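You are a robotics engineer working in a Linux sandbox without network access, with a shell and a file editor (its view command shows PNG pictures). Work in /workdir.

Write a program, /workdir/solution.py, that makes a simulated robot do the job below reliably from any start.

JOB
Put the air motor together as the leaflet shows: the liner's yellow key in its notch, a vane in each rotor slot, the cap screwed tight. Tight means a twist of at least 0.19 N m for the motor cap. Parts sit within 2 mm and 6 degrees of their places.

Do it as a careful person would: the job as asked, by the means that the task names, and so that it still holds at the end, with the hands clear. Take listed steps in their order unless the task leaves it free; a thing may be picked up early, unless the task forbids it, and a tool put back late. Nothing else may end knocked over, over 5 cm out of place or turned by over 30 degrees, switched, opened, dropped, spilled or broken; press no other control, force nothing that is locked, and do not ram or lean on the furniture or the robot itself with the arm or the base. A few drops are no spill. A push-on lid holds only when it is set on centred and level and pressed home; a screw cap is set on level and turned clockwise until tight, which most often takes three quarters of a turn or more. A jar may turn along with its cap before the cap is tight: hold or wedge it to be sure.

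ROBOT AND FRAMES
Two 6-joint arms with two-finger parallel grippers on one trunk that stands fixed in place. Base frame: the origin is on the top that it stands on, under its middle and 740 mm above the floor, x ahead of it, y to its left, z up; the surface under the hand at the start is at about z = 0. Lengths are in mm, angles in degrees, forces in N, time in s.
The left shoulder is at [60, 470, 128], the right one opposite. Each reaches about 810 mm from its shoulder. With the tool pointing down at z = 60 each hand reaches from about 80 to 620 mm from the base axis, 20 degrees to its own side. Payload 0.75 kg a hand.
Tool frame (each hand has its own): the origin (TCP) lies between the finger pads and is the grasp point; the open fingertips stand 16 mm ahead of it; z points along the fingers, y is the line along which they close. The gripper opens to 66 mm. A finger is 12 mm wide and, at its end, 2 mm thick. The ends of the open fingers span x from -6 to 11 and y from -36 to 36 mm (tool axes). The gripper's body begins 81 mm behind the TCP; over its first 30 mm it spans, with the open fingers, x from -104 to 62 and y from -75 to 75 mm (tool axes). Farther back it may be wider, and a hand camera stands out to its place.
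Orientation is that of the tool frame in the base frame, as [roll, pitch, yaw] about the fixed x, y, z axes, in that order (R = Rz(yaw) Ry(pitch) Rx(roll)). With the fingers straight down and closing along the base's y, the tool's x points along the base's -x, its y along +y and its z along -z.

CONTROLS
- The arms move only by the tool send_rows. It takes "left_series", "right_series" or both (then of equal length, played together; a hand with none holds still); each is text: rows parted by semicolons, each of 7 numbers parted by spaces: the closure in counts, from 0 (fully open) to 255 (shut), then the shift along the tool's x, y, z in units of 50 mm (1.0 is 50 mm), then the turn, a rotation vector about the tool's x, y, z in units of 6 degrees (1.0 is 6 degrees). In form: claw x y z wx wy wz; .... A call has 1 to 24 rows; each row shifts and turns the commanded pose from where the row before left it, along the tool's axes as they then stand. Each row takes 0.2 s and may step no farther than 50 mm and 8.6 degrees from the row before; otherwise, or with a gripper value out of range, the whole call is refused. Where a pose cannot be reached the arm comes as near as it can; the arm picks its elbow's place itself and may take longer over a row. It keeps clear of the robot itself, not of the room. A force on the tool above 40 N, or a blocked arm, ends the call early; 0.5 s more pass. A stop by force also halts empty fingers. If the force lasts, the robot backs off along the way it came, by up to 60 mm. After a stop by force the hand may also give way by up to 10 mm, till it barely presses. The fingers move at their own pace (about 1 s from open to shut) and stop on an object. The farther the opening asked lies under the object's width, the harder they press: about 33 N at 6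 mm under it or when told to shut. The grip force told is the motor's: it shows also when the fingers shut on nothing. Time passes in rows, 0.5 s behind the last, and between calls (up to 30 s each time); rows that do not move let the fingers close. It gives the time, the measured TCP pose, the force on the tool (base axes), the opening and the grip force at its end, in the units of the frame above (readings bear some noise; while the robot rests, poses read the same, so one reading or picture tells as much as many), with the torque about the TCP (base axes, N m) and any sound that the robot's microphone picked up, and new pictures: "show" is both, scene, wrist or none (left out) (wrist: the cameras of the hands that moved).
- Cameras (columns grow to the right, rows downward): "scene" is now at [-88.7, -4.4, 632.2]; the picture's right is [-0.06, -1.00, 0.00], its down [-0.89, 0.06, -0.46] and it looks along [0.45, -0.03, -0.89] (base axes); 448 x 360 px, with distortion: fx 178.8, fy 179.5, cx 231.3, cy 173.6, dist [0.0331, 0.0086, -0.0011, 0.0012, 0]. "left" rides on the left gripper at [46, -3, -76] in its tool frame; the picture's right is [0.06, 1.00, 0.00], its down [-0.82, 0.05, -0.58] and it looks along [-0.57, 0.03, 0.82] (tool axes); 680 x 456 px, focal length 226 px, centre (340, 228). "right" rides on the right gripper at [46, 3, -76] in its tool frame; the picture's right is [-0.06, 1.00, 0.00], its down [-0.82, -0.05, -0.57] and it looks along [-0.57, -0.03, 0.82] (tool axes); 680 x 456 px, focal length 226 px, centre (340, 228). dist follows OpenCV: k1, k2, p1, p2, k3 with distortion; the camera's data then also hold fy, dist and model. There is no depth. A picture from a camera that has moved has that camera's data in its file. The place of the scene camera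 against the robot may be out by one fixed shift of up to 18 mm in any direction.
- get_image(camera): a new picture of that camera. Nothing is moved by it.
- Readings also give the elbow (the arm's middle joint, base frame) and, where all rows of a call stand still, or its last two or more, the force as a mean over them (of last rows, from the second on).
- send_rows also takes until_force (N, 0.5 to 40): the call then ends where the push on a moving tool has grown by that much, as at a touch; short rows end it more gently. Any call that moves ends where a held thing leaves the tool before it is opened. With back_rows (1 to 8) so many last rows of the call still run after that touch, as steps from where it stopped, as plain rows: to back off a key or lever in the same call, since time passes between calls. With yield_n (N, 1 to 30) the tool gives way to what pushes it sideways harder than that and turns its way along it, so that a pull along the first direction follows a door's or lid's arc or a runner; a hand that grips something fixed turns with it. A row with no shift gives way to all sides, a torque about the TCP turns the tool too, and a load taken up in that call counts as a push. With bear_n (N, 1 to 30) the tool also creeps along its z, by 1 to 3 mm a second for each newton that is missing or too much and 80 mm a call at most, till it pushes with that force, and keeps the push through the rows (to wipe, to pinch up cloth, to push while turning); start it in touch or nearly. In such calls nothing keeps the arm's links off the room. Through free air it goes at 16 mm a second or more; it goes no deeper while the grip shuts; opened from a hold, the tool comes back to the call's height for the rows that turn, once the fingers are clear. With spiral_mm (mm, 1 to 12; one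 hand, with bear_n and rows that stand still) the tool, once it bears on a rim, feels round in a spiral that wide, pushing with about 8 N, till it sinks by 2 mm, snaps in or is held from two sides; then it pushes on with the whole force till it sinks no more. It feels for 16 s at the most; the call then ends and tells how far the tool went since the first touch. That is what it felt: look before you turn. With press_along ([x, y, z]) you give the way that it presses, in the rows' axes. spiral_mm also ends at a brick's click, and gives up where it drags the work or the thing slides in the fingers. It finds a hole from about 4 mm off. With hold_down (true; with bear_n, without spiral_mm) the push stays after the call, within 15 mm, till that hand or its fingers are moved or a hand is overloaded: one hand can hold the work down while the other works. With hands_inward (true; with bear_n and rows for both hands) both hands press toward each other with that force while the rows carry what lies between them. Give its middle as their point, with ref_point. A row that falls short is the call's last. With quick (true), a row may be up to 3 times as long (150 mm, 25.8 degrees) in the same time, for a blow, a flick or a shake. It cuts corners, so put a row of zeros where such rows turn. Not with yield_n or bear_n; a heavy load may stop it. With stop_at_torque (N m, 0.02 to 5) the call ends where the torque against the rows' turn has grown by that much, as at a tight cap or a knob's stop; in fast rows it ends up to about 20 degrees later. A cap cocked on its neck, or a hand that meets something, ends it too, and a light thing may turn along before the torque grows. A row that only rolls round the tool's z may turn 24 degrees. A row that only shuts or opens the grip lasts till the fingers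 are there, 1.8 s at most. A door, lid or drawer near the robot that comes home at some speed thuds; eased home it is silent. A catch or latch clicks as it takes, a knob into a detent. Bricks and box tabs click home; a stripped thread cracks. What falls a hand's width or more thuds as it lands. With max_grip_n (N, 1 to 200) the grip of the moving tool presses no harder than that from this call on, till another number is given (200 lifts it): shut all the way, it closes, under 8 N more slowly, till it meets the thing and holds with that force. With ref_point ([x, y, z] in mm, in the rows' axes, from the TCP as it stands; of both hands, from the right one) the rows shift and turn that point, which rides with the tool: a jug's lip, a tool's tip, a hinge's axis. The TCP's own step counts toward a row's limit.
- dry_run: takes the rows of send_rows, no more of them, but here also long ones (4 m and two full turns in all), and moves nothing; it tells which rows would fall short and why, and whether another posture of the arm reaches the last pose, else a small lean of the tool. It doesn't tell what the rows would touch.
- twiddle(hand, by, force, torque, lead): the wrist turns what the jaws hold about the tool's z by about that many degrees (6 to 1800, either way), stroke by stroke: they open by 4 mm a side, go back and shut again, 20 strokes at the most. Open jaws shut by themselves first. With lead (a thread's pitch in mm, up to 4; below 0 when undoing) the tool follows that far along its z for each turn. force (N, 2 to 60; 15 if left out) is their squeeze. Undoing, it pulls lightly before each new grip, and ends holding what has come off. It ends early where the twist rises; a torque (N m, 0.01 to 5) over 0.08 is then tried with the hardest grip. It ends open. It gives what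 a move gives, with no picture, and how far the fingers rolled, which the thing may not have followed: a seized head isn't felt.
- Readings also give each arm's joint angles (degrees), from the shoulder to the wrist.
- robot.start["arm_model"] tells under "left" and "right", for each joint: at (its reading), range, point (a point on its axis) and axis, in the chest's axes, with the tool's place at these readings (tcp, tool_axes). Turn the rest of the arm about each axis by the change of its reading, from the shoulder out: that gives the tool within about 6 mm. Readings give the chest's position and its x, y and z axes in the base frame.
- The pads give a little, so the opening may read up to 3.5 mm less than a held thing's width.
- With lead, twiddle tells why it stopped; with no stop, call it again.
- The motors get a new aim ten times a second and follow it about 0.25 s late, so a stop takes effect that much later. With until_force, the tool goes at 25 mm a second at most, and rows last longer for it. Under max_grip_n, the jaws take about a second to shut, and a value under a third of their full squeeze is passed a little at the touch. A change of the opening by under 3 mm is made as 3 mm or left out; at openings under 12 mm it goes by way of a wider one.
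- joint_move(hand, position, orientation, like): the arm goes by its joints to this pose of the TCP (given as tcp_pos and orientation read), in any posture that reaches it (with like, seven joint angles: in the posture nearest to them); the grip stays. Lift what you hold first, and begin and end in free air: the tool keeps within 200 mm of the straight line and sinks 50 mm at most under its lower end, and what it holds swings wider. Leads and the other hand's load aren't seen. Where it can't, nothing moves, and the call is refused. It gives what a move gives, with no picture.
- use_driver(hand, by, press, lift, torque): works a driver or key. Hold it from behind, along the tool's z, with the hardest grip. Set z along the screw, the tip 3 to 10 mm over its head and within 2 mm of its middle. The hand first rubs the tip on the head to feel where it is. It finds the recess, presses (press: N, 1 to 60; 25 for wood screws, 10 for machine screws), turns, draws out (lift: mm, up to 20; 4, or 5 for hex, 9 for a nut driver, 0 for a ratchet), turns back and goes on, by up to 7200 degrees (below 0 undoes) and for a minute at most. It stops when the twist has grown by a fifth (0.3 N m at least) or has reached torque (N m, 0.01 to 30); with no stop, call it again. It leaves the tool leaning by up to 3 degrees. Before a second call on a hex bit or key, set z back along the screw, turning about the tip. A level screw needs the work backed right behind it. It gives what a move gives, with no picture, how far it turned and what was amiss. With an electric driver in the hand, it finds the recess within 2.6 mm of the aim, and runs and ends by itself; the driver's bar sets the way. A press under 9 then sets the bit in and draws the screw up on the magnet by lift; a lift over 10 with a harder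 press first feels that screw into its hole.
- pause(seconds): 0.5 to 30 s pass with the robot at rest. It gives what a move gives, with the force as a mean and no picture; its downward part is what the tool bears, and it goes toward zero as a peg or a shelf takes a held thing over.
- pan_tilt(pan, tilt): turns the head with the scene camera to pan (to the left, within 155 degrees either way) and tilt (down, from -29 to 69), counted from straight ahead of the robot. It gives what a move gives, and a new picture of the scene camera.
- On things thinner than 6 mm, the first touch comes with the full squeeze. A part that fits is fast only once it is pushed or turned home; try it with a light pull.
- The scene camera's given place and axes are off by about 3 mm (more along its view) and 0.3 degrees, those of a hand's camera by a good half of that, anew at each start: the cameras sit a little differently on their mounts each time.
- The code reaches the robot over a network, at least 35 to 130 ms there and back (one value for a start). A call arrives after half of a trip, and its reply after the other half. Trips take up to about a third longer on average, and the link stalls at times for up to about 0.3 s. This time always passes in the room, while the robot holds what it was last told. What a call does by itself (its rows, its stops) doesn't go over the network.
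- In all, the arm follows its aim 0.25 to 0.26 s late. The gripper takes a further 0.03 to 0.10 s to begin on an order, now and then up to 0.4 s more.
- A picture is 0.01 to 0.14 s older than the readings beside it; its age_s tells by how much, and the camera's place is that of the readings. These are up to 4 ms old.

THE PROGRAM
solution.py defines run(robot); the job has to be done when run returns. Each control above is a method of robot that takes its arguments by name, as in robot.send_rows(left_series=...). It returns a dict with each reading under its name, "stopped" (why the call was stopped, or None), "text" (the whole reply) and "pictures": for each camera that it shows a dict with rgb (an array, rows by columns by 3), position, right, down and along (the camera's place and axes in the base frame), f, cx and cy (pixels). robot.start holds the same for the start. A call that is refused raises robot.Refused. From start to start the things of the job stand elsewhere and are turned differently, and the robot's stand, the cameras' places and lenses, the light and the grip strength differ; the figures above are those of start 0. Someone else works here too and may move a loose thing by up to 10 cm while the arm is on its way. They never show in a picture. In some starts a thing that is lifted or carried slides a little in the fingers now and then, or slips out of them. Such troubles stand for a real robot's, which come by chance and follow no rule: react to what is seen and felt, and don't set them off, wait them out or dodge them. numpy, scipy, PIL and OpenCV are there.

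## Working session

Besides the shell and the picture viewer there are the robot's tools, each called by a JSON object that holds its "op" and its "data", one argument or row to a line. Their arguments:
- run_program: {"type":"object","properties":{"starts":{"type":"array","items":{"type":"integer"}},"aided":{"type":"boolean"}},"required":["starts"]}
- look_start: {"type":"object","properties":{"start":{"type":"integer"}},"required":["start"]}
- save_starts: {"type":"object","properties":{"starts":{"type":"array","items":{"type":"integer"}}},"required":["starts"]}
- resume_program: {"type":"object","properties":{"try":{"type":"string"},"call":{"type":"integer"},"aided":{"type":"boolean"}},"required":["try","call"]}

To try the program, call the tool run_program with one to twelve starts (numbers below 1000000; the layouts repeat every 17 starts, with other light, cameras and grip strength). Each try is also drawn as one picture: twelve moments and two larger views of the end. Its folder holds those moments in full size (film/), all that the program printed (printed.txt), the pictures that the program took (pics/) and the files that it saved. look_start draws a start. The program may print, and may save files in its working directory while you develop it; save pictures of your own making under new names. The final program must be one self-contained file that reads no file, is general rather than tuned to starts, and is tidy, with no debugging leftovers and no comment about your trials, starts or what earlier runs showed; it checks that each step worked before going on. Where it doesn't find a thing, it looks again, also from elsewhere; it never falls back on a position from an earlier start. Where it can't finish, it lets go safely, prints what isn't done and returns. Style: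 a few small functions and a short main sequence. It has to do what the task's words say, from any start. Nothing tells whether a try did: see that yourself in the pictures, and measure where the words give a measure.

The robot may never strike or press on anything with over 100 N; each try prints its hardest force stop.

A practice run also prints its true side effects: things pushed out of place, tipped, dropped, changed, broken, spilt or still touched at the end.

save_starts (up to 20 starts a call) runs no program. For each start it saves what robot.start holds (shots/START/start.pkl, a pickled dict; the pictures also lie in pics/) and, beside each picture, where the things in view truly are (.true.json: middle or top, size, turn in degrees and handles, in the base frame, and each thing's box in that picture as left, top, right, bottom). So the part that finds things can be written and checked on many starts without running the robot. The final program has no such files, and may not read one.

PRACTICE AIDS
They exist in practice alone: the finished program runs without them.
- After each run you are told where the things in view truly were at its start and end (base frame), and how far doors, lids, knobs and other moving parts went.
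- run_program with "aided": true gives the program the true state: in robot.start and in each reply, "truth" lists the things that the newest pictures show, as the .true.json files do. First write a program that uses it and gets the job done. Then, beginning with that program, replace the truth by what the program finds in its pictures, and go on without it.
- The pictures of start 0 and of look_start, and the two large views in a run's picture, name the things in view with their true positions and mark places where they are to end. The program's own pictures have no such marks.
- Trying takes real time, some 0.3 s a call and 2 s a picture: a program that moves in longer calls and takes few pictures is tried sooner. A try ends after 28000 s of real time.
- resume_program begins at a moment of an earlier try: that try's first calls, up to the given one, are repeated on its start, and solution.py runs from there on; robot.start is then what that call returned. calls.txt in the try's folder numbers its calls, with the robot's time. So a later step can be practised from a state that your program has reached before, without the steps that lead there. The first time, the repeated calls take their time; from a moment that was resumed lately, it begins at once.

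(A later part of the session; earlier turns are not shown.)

```bash
cd /workdir && sed -n '594,600p' runs/019_start3/calls.txt; cat > solution.py <<'E'
import numpy as np
def run(robot):
    def go(rows,**k): return robot.send_rows(left_series=';'.join(rows),**k)
    def rep(tag,r):
        t=[(x['centre'],x['yaw'],x['tilt']) for x in r.get('truth',[]) if 'cap' in x['name']]
        open('trace.txt','a').write(f"{tag} q6 {r['left_joint angles'][6]} tq {r['left_torque']} F {r['left_force']} p {r['left_tcp_pos']} w {r['left_gripper_width']} {t} {r['stopped']} {[l for l in r['text'].splitlines() if 'sound' in l or 'hear' in l]}\n")
    rep('start',robot.start)
    for k in range(3): rep('free-',go(['0 0 0 0 0 0 -3.333']*2+['0 0 0 0 0 0 0']*2))
    for k in range(2): rep('free+',go(['0 0 0 0 0 0 1']+['0 0 0 0 0 0 0']*2))
    for stroke in range(3):
        rep('shut',go(['255 0 0 0 0 0 0'],show='wrist'));n=0
        for k in range(18):
            r=go(['255 0 0 0 0 0 2.5']+['255 0 0 0 0 0 0']*2,show='wrist' if k%3==2 else 'none');rep(f'turn {k}',r);n+=1
            if abs(r['left_torque'][2])>1.0 or r['stopped']: return
        rep('open',go(['0 0 0 0 0 0 0']))
        rep('back',go(['0 0 0 0 0 0 -2.5']*n))
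E
```

```text
594 631.2 s send_rows
595 632.1 s send_rows
596 632.9 s send_rows
597 633.8 s send_rows
598 662.4 s twiddle
599 662.5 s get_image
600 663.3 s send_rows
```

{"op": "resume_program", "data": {
  "try": "019_start3",
  "call": 597,
  "aided": true
}}

```text
start 3: the program ran to its end; ended at 729 s after 68 calls; force stops 0; side effects: none; picture: runs/020_start3/film.png
truly, at the start (base frame, mm): slotted rotor middle [165.0, 287.0, 27.0], turned -98.0 degrees; rotor vane middle [274.0, 266.0, 21.0], turned -4.0 degrees; rotor vane middle [271.0, 230.0, 21.0], turned -4.0 degrees; rotor vane middle [268.0, 194.0, 21.0], turned -4.0 degrees; cylinder liner middle [423.0, 28.0, 17.0], turned 101.0 degrees; brass end plate middle [424.0, -190.0, 5.0], turned 179.0 degrees; motor cap middle [132.0, -346.0, 22.0], turned 150.0 degrees; vane block middle [272.0, 246.0, 8.0], turned -94.0 degrees; torch middle [665.0, -470.0, 22.0], turned -105.0 degrees; leaflet middle [635.0, 95.0, 133.0], turned -86.0 degrees; notebook middle [625.0, 480.0, 7.0], turned -84.0 degrees
truly, at the end (base frame, mm): slotted rotor middle [295.0, 0.0, 79.0], turned -104.0 degrees; brass end plate middle [295.0, 0.0, 101.0], turned -149.0 degrees; motor cap middle [295.0, 0.0, 90.0], turned 58.0 degrees; vane block middle [274.0, 248.0, 8.0], turned -94.0 degrees; leaflet middle [635.0, 95.0, 133.0], turned -86.0 degrees; torch middle [665.0, -470.0, 22.0], turned -105.0 degrees
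```

```bash
cd /workdir && cut -c1-200 runs/020_start3/trace.txt
```

```text
start q6 3.1 tq [0.19, 0.11, 0.01] F [1.9, -3.9, 4.3] p [292.5, -3.4, 116.6] w 66.1 [([295.0, 0.0, 93.0], 148.0, 0)] None []
free- q6 42.5 tq [-0.14, -0.06, -0.04] F [-1.2, 2.4, 0.9] p [292.5, -3.1, 114.8] w 66.1 [([295.0, 0.0, 93.0], 148.0, 0)] None []
free- q6 82.8 tq [0.14, 0.15, -0.04] F [3.0, -5.0, 2.8] p [292.9, -3.3, 113.7] w 66.1 [([295.0, 0.0, 93.0], 148.0, 0)] None []
free- q6 122.8 tq [0.02, 0.07, -0.03] F [-3.2, 6.6, -0.3] p [292.8, -2.5, 113.4] w 66.1 [([295.0, 0.0, 93.0], 148.0, 0)] None []
free+ q6 117.3 tq [0.13, 0.06, -0.01] F [-0.1, -1.7, 1.9] p [293.3, -3.2, 113.0] w 66.1 [([295.0, 0.0, 93.0], 148.0, 0)] None []
free+ q6 111.3 tq [0.24, 0.03, 0.01] F [3.4, -5.0, 2.8] p [293.6, -3.6, 112.6] w 66.1 [([295.0, 0.0, 93.0], 148.0, 0)] None []
shut q6 111.2 tq [0.26, 0.12, 0.05] F [1.6, -3.2, 5.2] p [293.6, -3.4, 112.5] w 58.1 [([295.0, 0.0, 93.0], 148.0, 0)] None []
turn 0 q6 96.2 tq [-0.37, -0.16, 0.07] F [-4.4, 9.9, 0.3] p [293.6, -3.4, 112.4] w 58.1 [([295.0, 0.0, 93.0], 133.0, 0)] None []
turn 1 q6 81.6 tq [-0.31, -0.16, 0.06] F [-5.2, 9.6, 0.8] p [293.7, -3.6, 112.4] w 58.1 [([295.0, 0.0, 93.0], 119.0, 0)] None []
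turn 2 q6 66.3 tq [0.36, 0.11, 0.05] F [6.7, -12.2, 11.4] p [293.7, -3.8, 112.3] w 58.1 [([295.0, 0.0, 93.0], 103.0, 0)] None []
turn 3 q6 51.5 tq [0.23, 0.04, 0.06] F [1.7, -2.9, 1.5] p [293.6, -3.9, 112.3] w 58.1 [([295.0, 0.0, 93.0], 88.0, 0)] None []
turn 4 q6 36.2 tq [-0.17, -0.34, 0.05] F [-4.6, 9.0, 0.1] p [293.5, -4.0, 112.2] w 58.1 [([295.0, 0.0, 93.0], 73.0, 0)] None []
turn 5 q6 21.7 tq [0.06, -0.25, 0.05] F [-1.5, 0.5, 0.8] p [293.4, -4.2, 112.2] w 58.1 [([295.0, 0.0, 93.0], 58.0, 0)] None []
turn 6 q6 6.7 tq [0.1, -0.16, 0.09] F [1.1, -2.2, 2.1] p [293.2, -4.3, 112.1] w 58.1 [([295.0, 0.0, 93.0], 43.0, 0)] None []
turn 7 q6 -8.6 tq [-0.17, -0.56, 0.1] F [-4.2, 9.3, -0.4] p [293.0, -4.4, 112.1] w 58.1 [([295.0, 0.0, 93.0], 28.0, 0)] None []
turn 8 q6 -23.3 tq [-0.21, -0.37, 0.05] F [-2.2, 1.5, 0.8] p [292.9, -4.4, 112.0] w 58.1 [([295.0, 0.0, 93.0], 13.0, 0)] None []
turn 9 q6 -38.8 tq [-0.02, -0.54, 0.06] F [-1.3, -0.4, 0.2] p [292.7, -4.4, 112.1] w 58.1 [([295.0, 0.0, 93.0], -2.0, 0)] None []
turn 10 q6 -53.6 tq [0.14, -0.2, 0.09] F [2.8, -8.7, 7.1] p [292.6, -4.4, 111.9] w 58.1 [([295.0, 0.0, 92.0], -17.0, 0)] None []
turn 11 q6 -68.8 tq [0.02, -0.17, 0.07] F [3.8, -7.4, 7.6] p [292.5, -4.3, 111.8] w 58.1 [([295.0, 0.0, 92.0], -32.0, 0)] None []
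turn 12 q6 -83.5 tq [-0.18, -0.25, 0.07] F [0.4, -3.2, 4.6] p [292.3, -4.3, 111.8] w 58.1 [([295.0, 0.0, 92.0], -47.0, 0)] None []
turn 13 q6 -98.8 tq [-0.1, -0.16, 0.04] F [-0.1, -3.6, 5.4] p [292.2, -4.1, 111.7] w 58.1 [([295.0, 0.0, 92.0], -62.0, 0)] None []
turn 14 q6 -113.7 tq [-0.08, -0.15, 0.04] F [-4.0, 5.3, 0.4] p [292.2, -3.9, 111.7] w 58.1 [([295.0, 0.0, 92.0], -77.0, 0)] None []
turn 15 q6 -128.6 tq [0.11, -0.17, 0.04] F [-2.5, 3.5, 0.7] p [292.3, -3.7, 111.5] w 58.1 [([295.0, 0.0, 92.0], -92.0, 0)] None []
turn 16 q6 -143.6 tq [0.1, -0.26, 0.03] F [-2.8, 3.9, -0.5] p [292.4, -3.6, 111.5] w 58.1 [([295.0, 0.0, 92.0], -107.0, 0)] None []
turn 17 q6 -158.7 tq [0.39, -0.16, 0.03] F [1.5, -5.0, 4.3] p [292.5, -3.5, 111.4] w 58.1 [([295.0, 0.0, 92.0], -122.0, 0)] None []
open q6 -158.7 tq [-0.04, -0.06, -0.01] F [-1.9, 3.0, -1.0] p [292.1, -3.7, 111.5] w 66.1 [([295.0, 0.0, 92.0], -122.0, 0)] None []
back q6 110.4 tq [0.06, 0.06, -0.01] F [0.5, 0.3, 1.6] p [292.9, -2.9, 111.3] w 66.1 [([295.0, 0.0, 92.0], -122.0, 0)] None []
shut q6 111.0 tq [0.18, 0.06, 0.06] F [-0.4, -0.7, 3.1] p [293.2, -3.3, 111.2] w 58.1 [([295.0, 0.0, 92.0], -122.0, 0)] None []
turn 0 q6 96.4 tq [0.29, 0.03, 0.04] F [4.7, -9.9, 6.8] p [293.3, -3.5, 111.1] w 58.1 [([295.0, 0.0, 92.0], -137.0, 0)] None []
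turn 1 q6 81.5 tq [0.32, 0.04, 0.01] F [-0.4, -2.2, 3.1] p [293.4, -3.6, 111.1] w 58.1 [([295.0, 0.0, 92.0], -152.0, 0)] None []
turn 2 q6 66.5 tq [0.39, -0.01, 0.05] F [-0.2, -2.3, 2.6] p [293.4, -3.7, 111.0] w 58.1 [([295.0, 0.0, 92.0], -166.0, 0)] None []
turn 3 q6 51.4 tq [0.39, -0.02, 0.06] F [3.2, -8.4, 5.8] p [293.6, -3.8, 110.8] w 58.1 [([295.0, 0.0, 92.0], 178.0, 0)] None []
turn 4 q6 36.4 tq [0.41, -0.07, 0.05] F [3.5, -9.1, 5.3] p [293.6, -3.9, 110.6] w 58.1 [([295.0, 0.0, 92.0], 163.0, 0)] None []
turn 5 q6 21.5 tq [-0.21, -0.25, 0.07] F [-3.9, 7.3, -0.5] p [293.4, -4.0, 110.6] w 58.1 [([295.0, 0.0, 92.0], 148.0, 0)] None []
turn 6 q6 6.5 tq [-0.01, -0.35, 0.06] F [-1.0, -1.8, -0.6] p [293.3, -4.2, 110.5] w 58.1 [([295.0, 0.0, 92.0], 133.0, 0)] None []
turn 7 q6 -8.5 tq [0.34, -0.24, 0.04] F [2.0, -8.1, 5.1] p [293.1, -4.2, 110.4] w 58.1 [([295.0, 0.0, 92.0], 118.0, 0)] None []
turn 8 q6 -23.9 tq [0.09, -0.41, 0.01] F [-0.3, -2.4, 1.9] p [292.9, -4.4, 110.5] w 58.1 [([295.0, 0.0, 91.0], 103.0, 0)] None []
turn 9 q6 -38.7 tq [0.12, -0.31, 0.08] F [2.1, -6.7, 4.2] p [292.8, -4.4, 110.4] w 58.1 [([295.0, 0.0, 91.0], 88.0, 0)] None []
turn 10 q6 -53.7 tq [0.17, -0.08, 0.08] F [5.1, -13.7, 9.5] p [292.6, -4.4, 110.3] w 58.1 [([295.0, 0.0, 91.0], 73.0, 0)] None []
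turn 11 q6 -68.7 tq [0.18, -0.14, 0.06] F [5.7, -13.4, 8.9] p [292.5, -4.3, 110.2] w 58.1 [([295.0, 0.0, 91.0], 58.0, 0)] None []
turn 12 q6 -83.6 tq [0.13, -0.05, 0.08] F [5.9, -13.3, 10.5] p [292.4, -4.2, 110.1] w 58.1 [([295.0, 0.0, 91.0], 43.0, 0)] None []
turn 13 q6 -98.5 tq [-0.47, -0.16, 0.06] F [0.2, -0.2, 0.2] p [292.4, -3.8, 110.0] w 58.1 [([295.0, 0.0, 91.0], 28.0, 0)] None []
turn 14 q6 -113.6 tq [0.15, 0.01, 0.05] F [3.1, -7.9, 4.9] p [292.4, -3.7, 109.9] w 58.1 [([295.0, 0.0, 91.0], 13.0, 0)] None []
turn 15 q6 -128.8 tq [0.24, -0.1, 0.06] F [-0.3, -4.0, 3.2] p [292.5, -3.5, 109.8] w 58.1 [([295.0, 0.0, 91.0], -2.0, 0)] None []
turn 16 q6 -143.6 tq [0.25, -0.19, 0.05] F [2.5, -4.4, 1.9] p [292.5, -3.4, 109.7] w 58.1 [([295.0, 0.0, 91.0], -17.0, 0)] None []
turn 17 q6 -158.7 tq [0.14, -0.37, 0.06] F [-2.2, 0.3, -0.5] p [292.6, -3.3, 109.7] w 58.1 [([295.0, 0.0, 91.0], -32.0, 0)] None []
open q6 -158.7 tq [-0.13, -0.06, -0.01] F [1.3, -3.8, 1.0] p [292.5, -3.3, 109.4] w 66.1 [([295.0, 0.0, 91.0], -32.0, 0)] None []
back q6 110.5 tq [0.02, 0.03, 0.01] F [-1.3, 0.8, 0.8] p [293.1, -3.1, 111.4] w 66.1 [([295.0, 0.0, 91.0], -32.0, 0)] None []
shut q6 110.9 tq [0.19, 0.11, 0.06] F [1.8, -0.8, 3.0] p [293.3, -3.3, 111.3] w 58.1 [([295.0, 0.0, 91.0], -32.0, 0)] None []
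turn 0 q6 96.3 tq [0.13, -0.02, 0.08] F [-0.2, -0.6, 2.0] p [293.5, -3.4, 111.3] w 58.1 [([295.0, 0.0, 91.0], -47.0, 0)] None []
turn 1 q6 81.1 tq [0.43, 0.09, 0.06] F [4.9, -10.2, 6.5] p [293.5, -3.6, 111.2] w 58.1 [([295.0, 0.0, 91.0], -62.0, 0)] None []
turn 2 q6 66.2 tq [0.44, 0.06, 0.08] F [3.6, -9.4, 7.0] p [293.6, -3.9, 110.9] w 58.1 [([295.0, 0.0, 91.0], -77.0, 0)] None []
turn 3 q6 51.5 tq [0.0, -0.12, 0.1] F [-1.8, 4.0, 0.2] p [293.5, -4.0, 110.8] w 58.1 [([295.0, 0.0, 91.0], -92.0, 0)] None []
turn 4 q6 36.6 tq [-0.05, -0.2, 0.06] F [-2.0, 4.6, 0.1] p [293.4, -4.2, 110.8] w 58.1 [([295.0, 0.0, 91.0], -107.0, 0)] None []
turn 5 q6 21.6 tq [0.19, -0.12, 0.08] F [1.9, -5.7, 1.8] p [293.3, -4.4, 110.7] w 58.1 [([295.0, 0.0, 91.0], -122.0, 0)] None []
turn 6 q6 6.5 tq [-0.12, -0.36, 0.04] F [-3.7, 4.8, -0.5] p [293.3, -4.4, 110.9] w 58.1 [([295.0, 0.0, 90.0], -137.0, 0)] None []
turn 7 q6 -8.4 tq [-0.26, -0.35, 0.07] F [-4.2, 5.4, 0.9] p [293.1, -4.4, 110.9] w 58.1 [([295.0, 0.0, 90.0], -152.0, 0)] None []
turn 8 q6 -23.6 tq [0.27, -0.17, 0.07] F [4.4, -9.2, 7.8] p [293.0, -4.5, 110.7] w 58.1 [([295.0, 0.0, 90.0], -167.0, 0)] None []
turn 9 q6 -38.7 tq [0.25, -0.18, 0.03] F [5.5, -14.1, 9.1] p [292.8, -4.4, 110.7] w 58.1 [([295.0, 0.0, 90.0], 178.0, 0)] None []
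turn 10 q6 -53.6 tq [-0.31, -0.62, 0.04] F [-1.7, 2.1, 0.0] p [292.6, -4.4, 110.6] w 58.1 [([295.0, 0.0, 90.0], 163.0, 0)] None []
turn 11 q6 -68.5 tq [-0.59, -0.37, 0.1] F [-5.1, 8.0, 0.3] p [292.5, -4.3, 110.6] w 58.1 [([295.0, 0.0, 90.0], 148.0, 0)] None []
turn 12 q6 -83.7 tq [-0.48, -0.41, 0.07] F [-1.5, 2.2, 0.0] p [292.4, -4.2, 110.6] w 58.1 [([295.0, 0.0, 90.0], 133.0, 0)] None []
turn 13 q6 -98.6 tq [-0.36, -0.27, 0.07] F [-1.3, 2.0, -0.5] p [292.4, -4.1, 110.5] w 58.1 [([295.0, 0.0, 90.0], 118.0, 0)] None []
turn 14 q6 -113.8 tq [-0.06, -0.17, 0.06] F [-0.9, 1.2, 1.3] p [292.3, -3.9, 110.5] w 58.1 [([295.0, 0.0, 90.0], 103.0, 0)] None []
turn 15 q6 -128.9 tq [0.23, -0.11, 0.08] F [0.3, -3.0, 2.3] p [292.5, -3.7, 110.4] w 58.1 [([295.0, 0.0, 90.0], 88.0, 0)] None []
turn 16 q6 -143.7 tq [0.23, -0.15, 0.06] F [-0.5, -1.8, 1.9] p [292.5, -3.6, 110.3] w 58.1 [([295.0, 0.0, 90.0], 73.0, 0)] None []
turn 17 q6 -158.7 tq [0.34, -0.14, 0.09] F [2.0, -7.1, 4.8] p [292.6, -3.5, 110.2] w 58.1 [([295.0, 0.0, 90.0], 58.0, 0)] None []
open q6 -158.7 tq [-0.02, -0.08, 0.02] F [-1.9, 3.2, -0.6] p [292.3, -3.7, 110.3] w 66.1 [([295.0, 0.0, 90.0], 58.0, 0)] None []
back q6 110.5 tq [-0.23, -0.07, -0.01] F [-5.8, 11.4, -2.3] p [292.8, -2.6, 110.0] w 66.1 [([295.0, 0.0, 90.0], 58.0, 0)] None []
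```

```bash
cd /workdir && cat > solution.py <<'E'
import numpy as np
def run(robot):
    def go(rows,**k): return robot.send_rows(left_series=';'.join(rows),**k)
    def rep(tag,r):
        t=[(x['centre'],x['yaw'],x['tilt']) for x in r.get('truth',[]) if 'cap' in x['name']]
        open('trace.txt','a').write(f"{tag} q6 {r['left_joint angles'][6]} tq {r['left_torque'][2]} F {r['left_force']} z {r['left_tcp_pos'][2]} w {r['left_gripper_width']} {t} {r['stopped']} {[l for l in r['text'].splitlines() if not l.startswith(('left','right','chest','head','clock','truth'))]}\n")
    go(['0 0 0 0 0 0 -3.333']*6+['0 0 0 0 0 0 1']*2)
    for stroke in range(3):
        go(['255 0 0 0 0 0 0']);go(['255 0 0 0 0 0 2.5']*18);go(['0 0 0 0 0 0 0']);go(['0 0 0 0 0 0 -2.5']*18)
    hard=0
    for stroke in range(6):
        rep('shut',go(['255 0 0 0 0 0 0'],show='wrist'));n=0
        while n<45:
            s=.33 if hard else 1.5
            r=go([f'255 0 0 0 0 0 {s}']+['255 0 0 0 0 0 0']*2,show='wrist' if hard%3==1 else 'none');n+=s
            if abs(r['left_torque'][2])>.13 or hard: rep(f'turn {n*6:.0f}',r);hard+=abs(r['left_torque'][2])>.15 or hard>0
            if hard>30 or r['stopped']: return
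        go(['0 0 0 0 0 0 0']);go([f'0 0 0 0 0 0 {-n/18}']*18)
E
```

```text
(no output)
```

{"op": "resume_program", "data": {
  "try": "019_start3",
  "call": 597,
  "aided": true
}}

```text
start 3: the program ran to its end; ended at 751 s after 75 calls; force stops 0; side effects: motor cap is still touched; picture: runs/021_start3/film.png
truly, at the start (base frame, mm): slotted rotor middle [165.0, 287.0, 27.0], turned -98.0 degrees; rotor vane middle [274.0, 266.0, 21.0], turned -4.0 degrees; rotor vane middle [271.0, 230.0, 21.0], turned -4.0 degrees; rotor vane middle [268.0, 194.0, 21.0], turned -4.0 degrees; cylinder liner middle [423.0, 28.0, 17.0], turned 101.0 degrees; brass end plate middle [424.0, -190.0, 5.0], turned 179.0 degrees; motor cap middle [132.0, -346.0, 22.0], turned 150.0 degrees; vane block middle [272.0, 246.0, 8.0], turned -94.0 degrees; torch middle [665.0, -470.0, 22.0], turned -105.0 degrees; leaflet middle [635.0, 95.0, 133.0], turned -86.0 degrees; notebook middle [625.0, 480.0, 7.0], turned -84.0 degrees
truly, at the end (base frame, mm): slotted rotor middle [295.0, 0.0, 79.0], turned -104.0 degrees; brass end plate middle [295.0, 0.0, 101.0], turned -149.0 degrees; motor cap middle [295.0, 0.0, 89.0], turned 152.0 degrees; vane block middle [274.0, 248.0, 8.0], turned -94.0 degrees; leaflet middle [635.0, 95.0, 133.0], turned -86.0 degrees; torch middle [665.0, -470.0, 22.0], turned -105.0 degrees
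```

```bash
cd /workdir && cut -c1-220 runs/021_start3/trace.txt
```

```text
shut q6 110.7 tq 0.0 F [-6.6, 13.2, -2.1] z 107.7 w 58.1 [([295.0, 0.0, 90.0], 64.0, 0)] None []
turn 252 q6 -140.2 tq 0.17 F [-1.3, 1.2, -0.7] z 107.6 w 58.0 [([295.0, 0.0, 89.0], 174.0, 0)] None []
turn 254 q6 -142.0 tq 0.18 F [-0.6, 1.0, 0.0] z 107.6 w 58.0 [([295.0, 0.0, 89.0], 172.0, 0)] None []
turn 256 q6 -144.0 tq 0.2 F [-1.1, 0.8, -0.3] z 107.6 w 58.0 [([295.0, 0.0, 89.0], 170.0, 0)] None []
turn 258 q6 -145.9 tq 0.27 F [-1.3, 0.0, 0.3] z 107.6 w 58.0 [([295.0, 0.0, 89.0], 169.0, 0)] None []
turn 260 q6 -147.9 tq 0.27 F [-1.6, 0.7, -0.4] z 107.6 w 58.0 [([295.0, 0.0, 89.0], 167.0, 0)] None []
turn 262 q6 -149.6 tq 0.27 F [-1.3, 0.7, 0.7] z 107.6 w 58.0 [([295.0, 0.0, 89.0], 165.0, 0)] None []
turn 264 q6 -151.7 tq 0.29 F [-1.6, 0.6, 0.2] z 107.6 w 58.0 [([295.0, 0.0, 89.0], 163.0, 0)] None []
turn 266 q6 -153.6 tq 0.31 F [-3.7, 4.7, -0.1] z 107.5 w 58.0 [([295.0, 0.0, 89.0], 161.0, 0)] None []
turn 268 q6 -155.4 tq 0.4 F [-4.2, 4.2, 0.1] z 107.5 w 58.0 [([295.0, 0.0, 89.0], 159.0, 0)] None []
turn 270 q6 -157.1 tq 0.36 F [-3.6, 4.5, -0.1] z 107.5 w 58.0 [([295.0, 0.0, 89.0], 158.0, 0)] None []
turn 272 q6 -159.4 tq 0.38 F [4.5, -13.7, 7.3] z 107.4 w 58.0 [([295.0, 0.0, 89.0], 156.0, 0)] None []
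shut q6 110.7 tq -0.03 F [-3.8, 8.6, -2.6] z 107.4 w 58.1 [([295.0, 0.0, 89.0], 156.0, 0)] None []
turn 2 q6 110.6 tq 0.35 F [-5.5, 8.7, -2.3] z 107.4 w 58.1 [([295.0, 0.0, 89.0], 156.0, 0)] None []
turn 4 q6 108.6 tq 0.39 F [-5.2, 8.2, -2.4] z 107.4 w 58.1 [([295.0, 0.0, 89.0], 154.0, 0)] None []
turn 6 q6 106.6 tq 0.38 F [-5.0, 9.2, -2.4] z 107.5 w 58.1 [([295.0, 0.0, 89.0], 152.0, 0)] None []
turn 8 q6 105.3 tq 0.56 F [0.6, -2.8, 0.5] z 107.5 w 58.0 [([295.0, 0.0, 89.0], 152.0, 0)] None []
turn 10 q6 103.6 tq 0.63 F [3.9, -10.8, 5.6] z 107.5 w 58.0 [([295.0, 0.0, 89.0], 152.0, 0)] None []
turn 12 q6 100.6 tq 0.36 F [-3.9, 6.5, -1.8] z 107.5 w 58.0 [([295.0, 0.0, 89.0], 152.0, 0)] None []
turn 14 q6 99.1 tq 0.51 F [2.3, -4.1, 0.1] z 107.5 w 58.1 [([295.0, 0.0, 89.0], 152.0, 0)] None []
turn 16 q6 97.3 tq 0.53 F [1.6, -2.9, 0.7] z 107.3 w 58.1 [([295.0, 0.0, 89.0], 152.0, 0)] None []
turn 18 q6 95.3 tq 0.57 F [5.0, -9.3, 3.9] z 107.3 w 58.1 [([295.0, 0.0, 89.0], 152.0, 0)] None []
turn 20 q6 93.5 tq 0.64 F [-1.3, 4.6, 0.3] z 107.3 w 58.3 [([295.0, 0.0, 89.0], 152.0, 0)] None []
turn 22 q6 91.4 tq 0.59 F [4.5, -8.3, 4.5] z 107.6 w 58.3 [([295.0, 0.0, 89.0], 152.0, 0)] None []
turn 24 q6 89.1 tq 0.43 F [-2.2, 3.3, 0.4] z 107.6 w 58.3 [([295.0, 0.0, 89.0], 152.0, 0)] None []
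turn 26 q6 87.1 tq 0.43 F [-1.0, 2.4, 0.5] z 107.6 w 58.1 [([295.0, 0.0, 89.0], 152.0, 0)] None []
turn 28 q6 85.3 tq 0.49 F [2.5, -1.7, -0.2] z 107.7 w 58.1 [([295.0, 0.0, 89.0], 152.0, 0)] None []
turn 30 q6 83.7 tq 0.55 F [1.8, -1.2, -0.1] z 107.6 w 58.1 [([295.0, 0.0, 89.0], 152.0, 0)] None []
turn 32 q6 81.6 tq 0.61 F [-2.8, 6.6, -1.4] z 107.8 w 58.0 [([295.0, 0.0, 89.0], 152.0, 0)] None []
turn 34 q6 80.1 tq 0.69 F [5.3, -8.2, 2.7] z 107.8 w 58.0 [([295.0, 0.0, 89.0], 152.0, 0)] None []
turn 36 q6 77.4 tq 0.52 F [5.5, -7.9, 2.2] z 107.8 w 58.0 [([295.0, 0.0, 89.0], 152.0, 0)] None []
turn 38 q6 75.7 tq 0.56 F [5.7, -7.9, 3.1] z 107.9 w 58.0 [([295.0, 0.0, 89.0], 152.0, 0)] None []
turn 40 q6 74.1 tq 0.61 F [4.4, -6.5, 0.5] z 108.0 w 58.0 [([295.0, 0.0, 89.0], 152.0, 0)] None []
```

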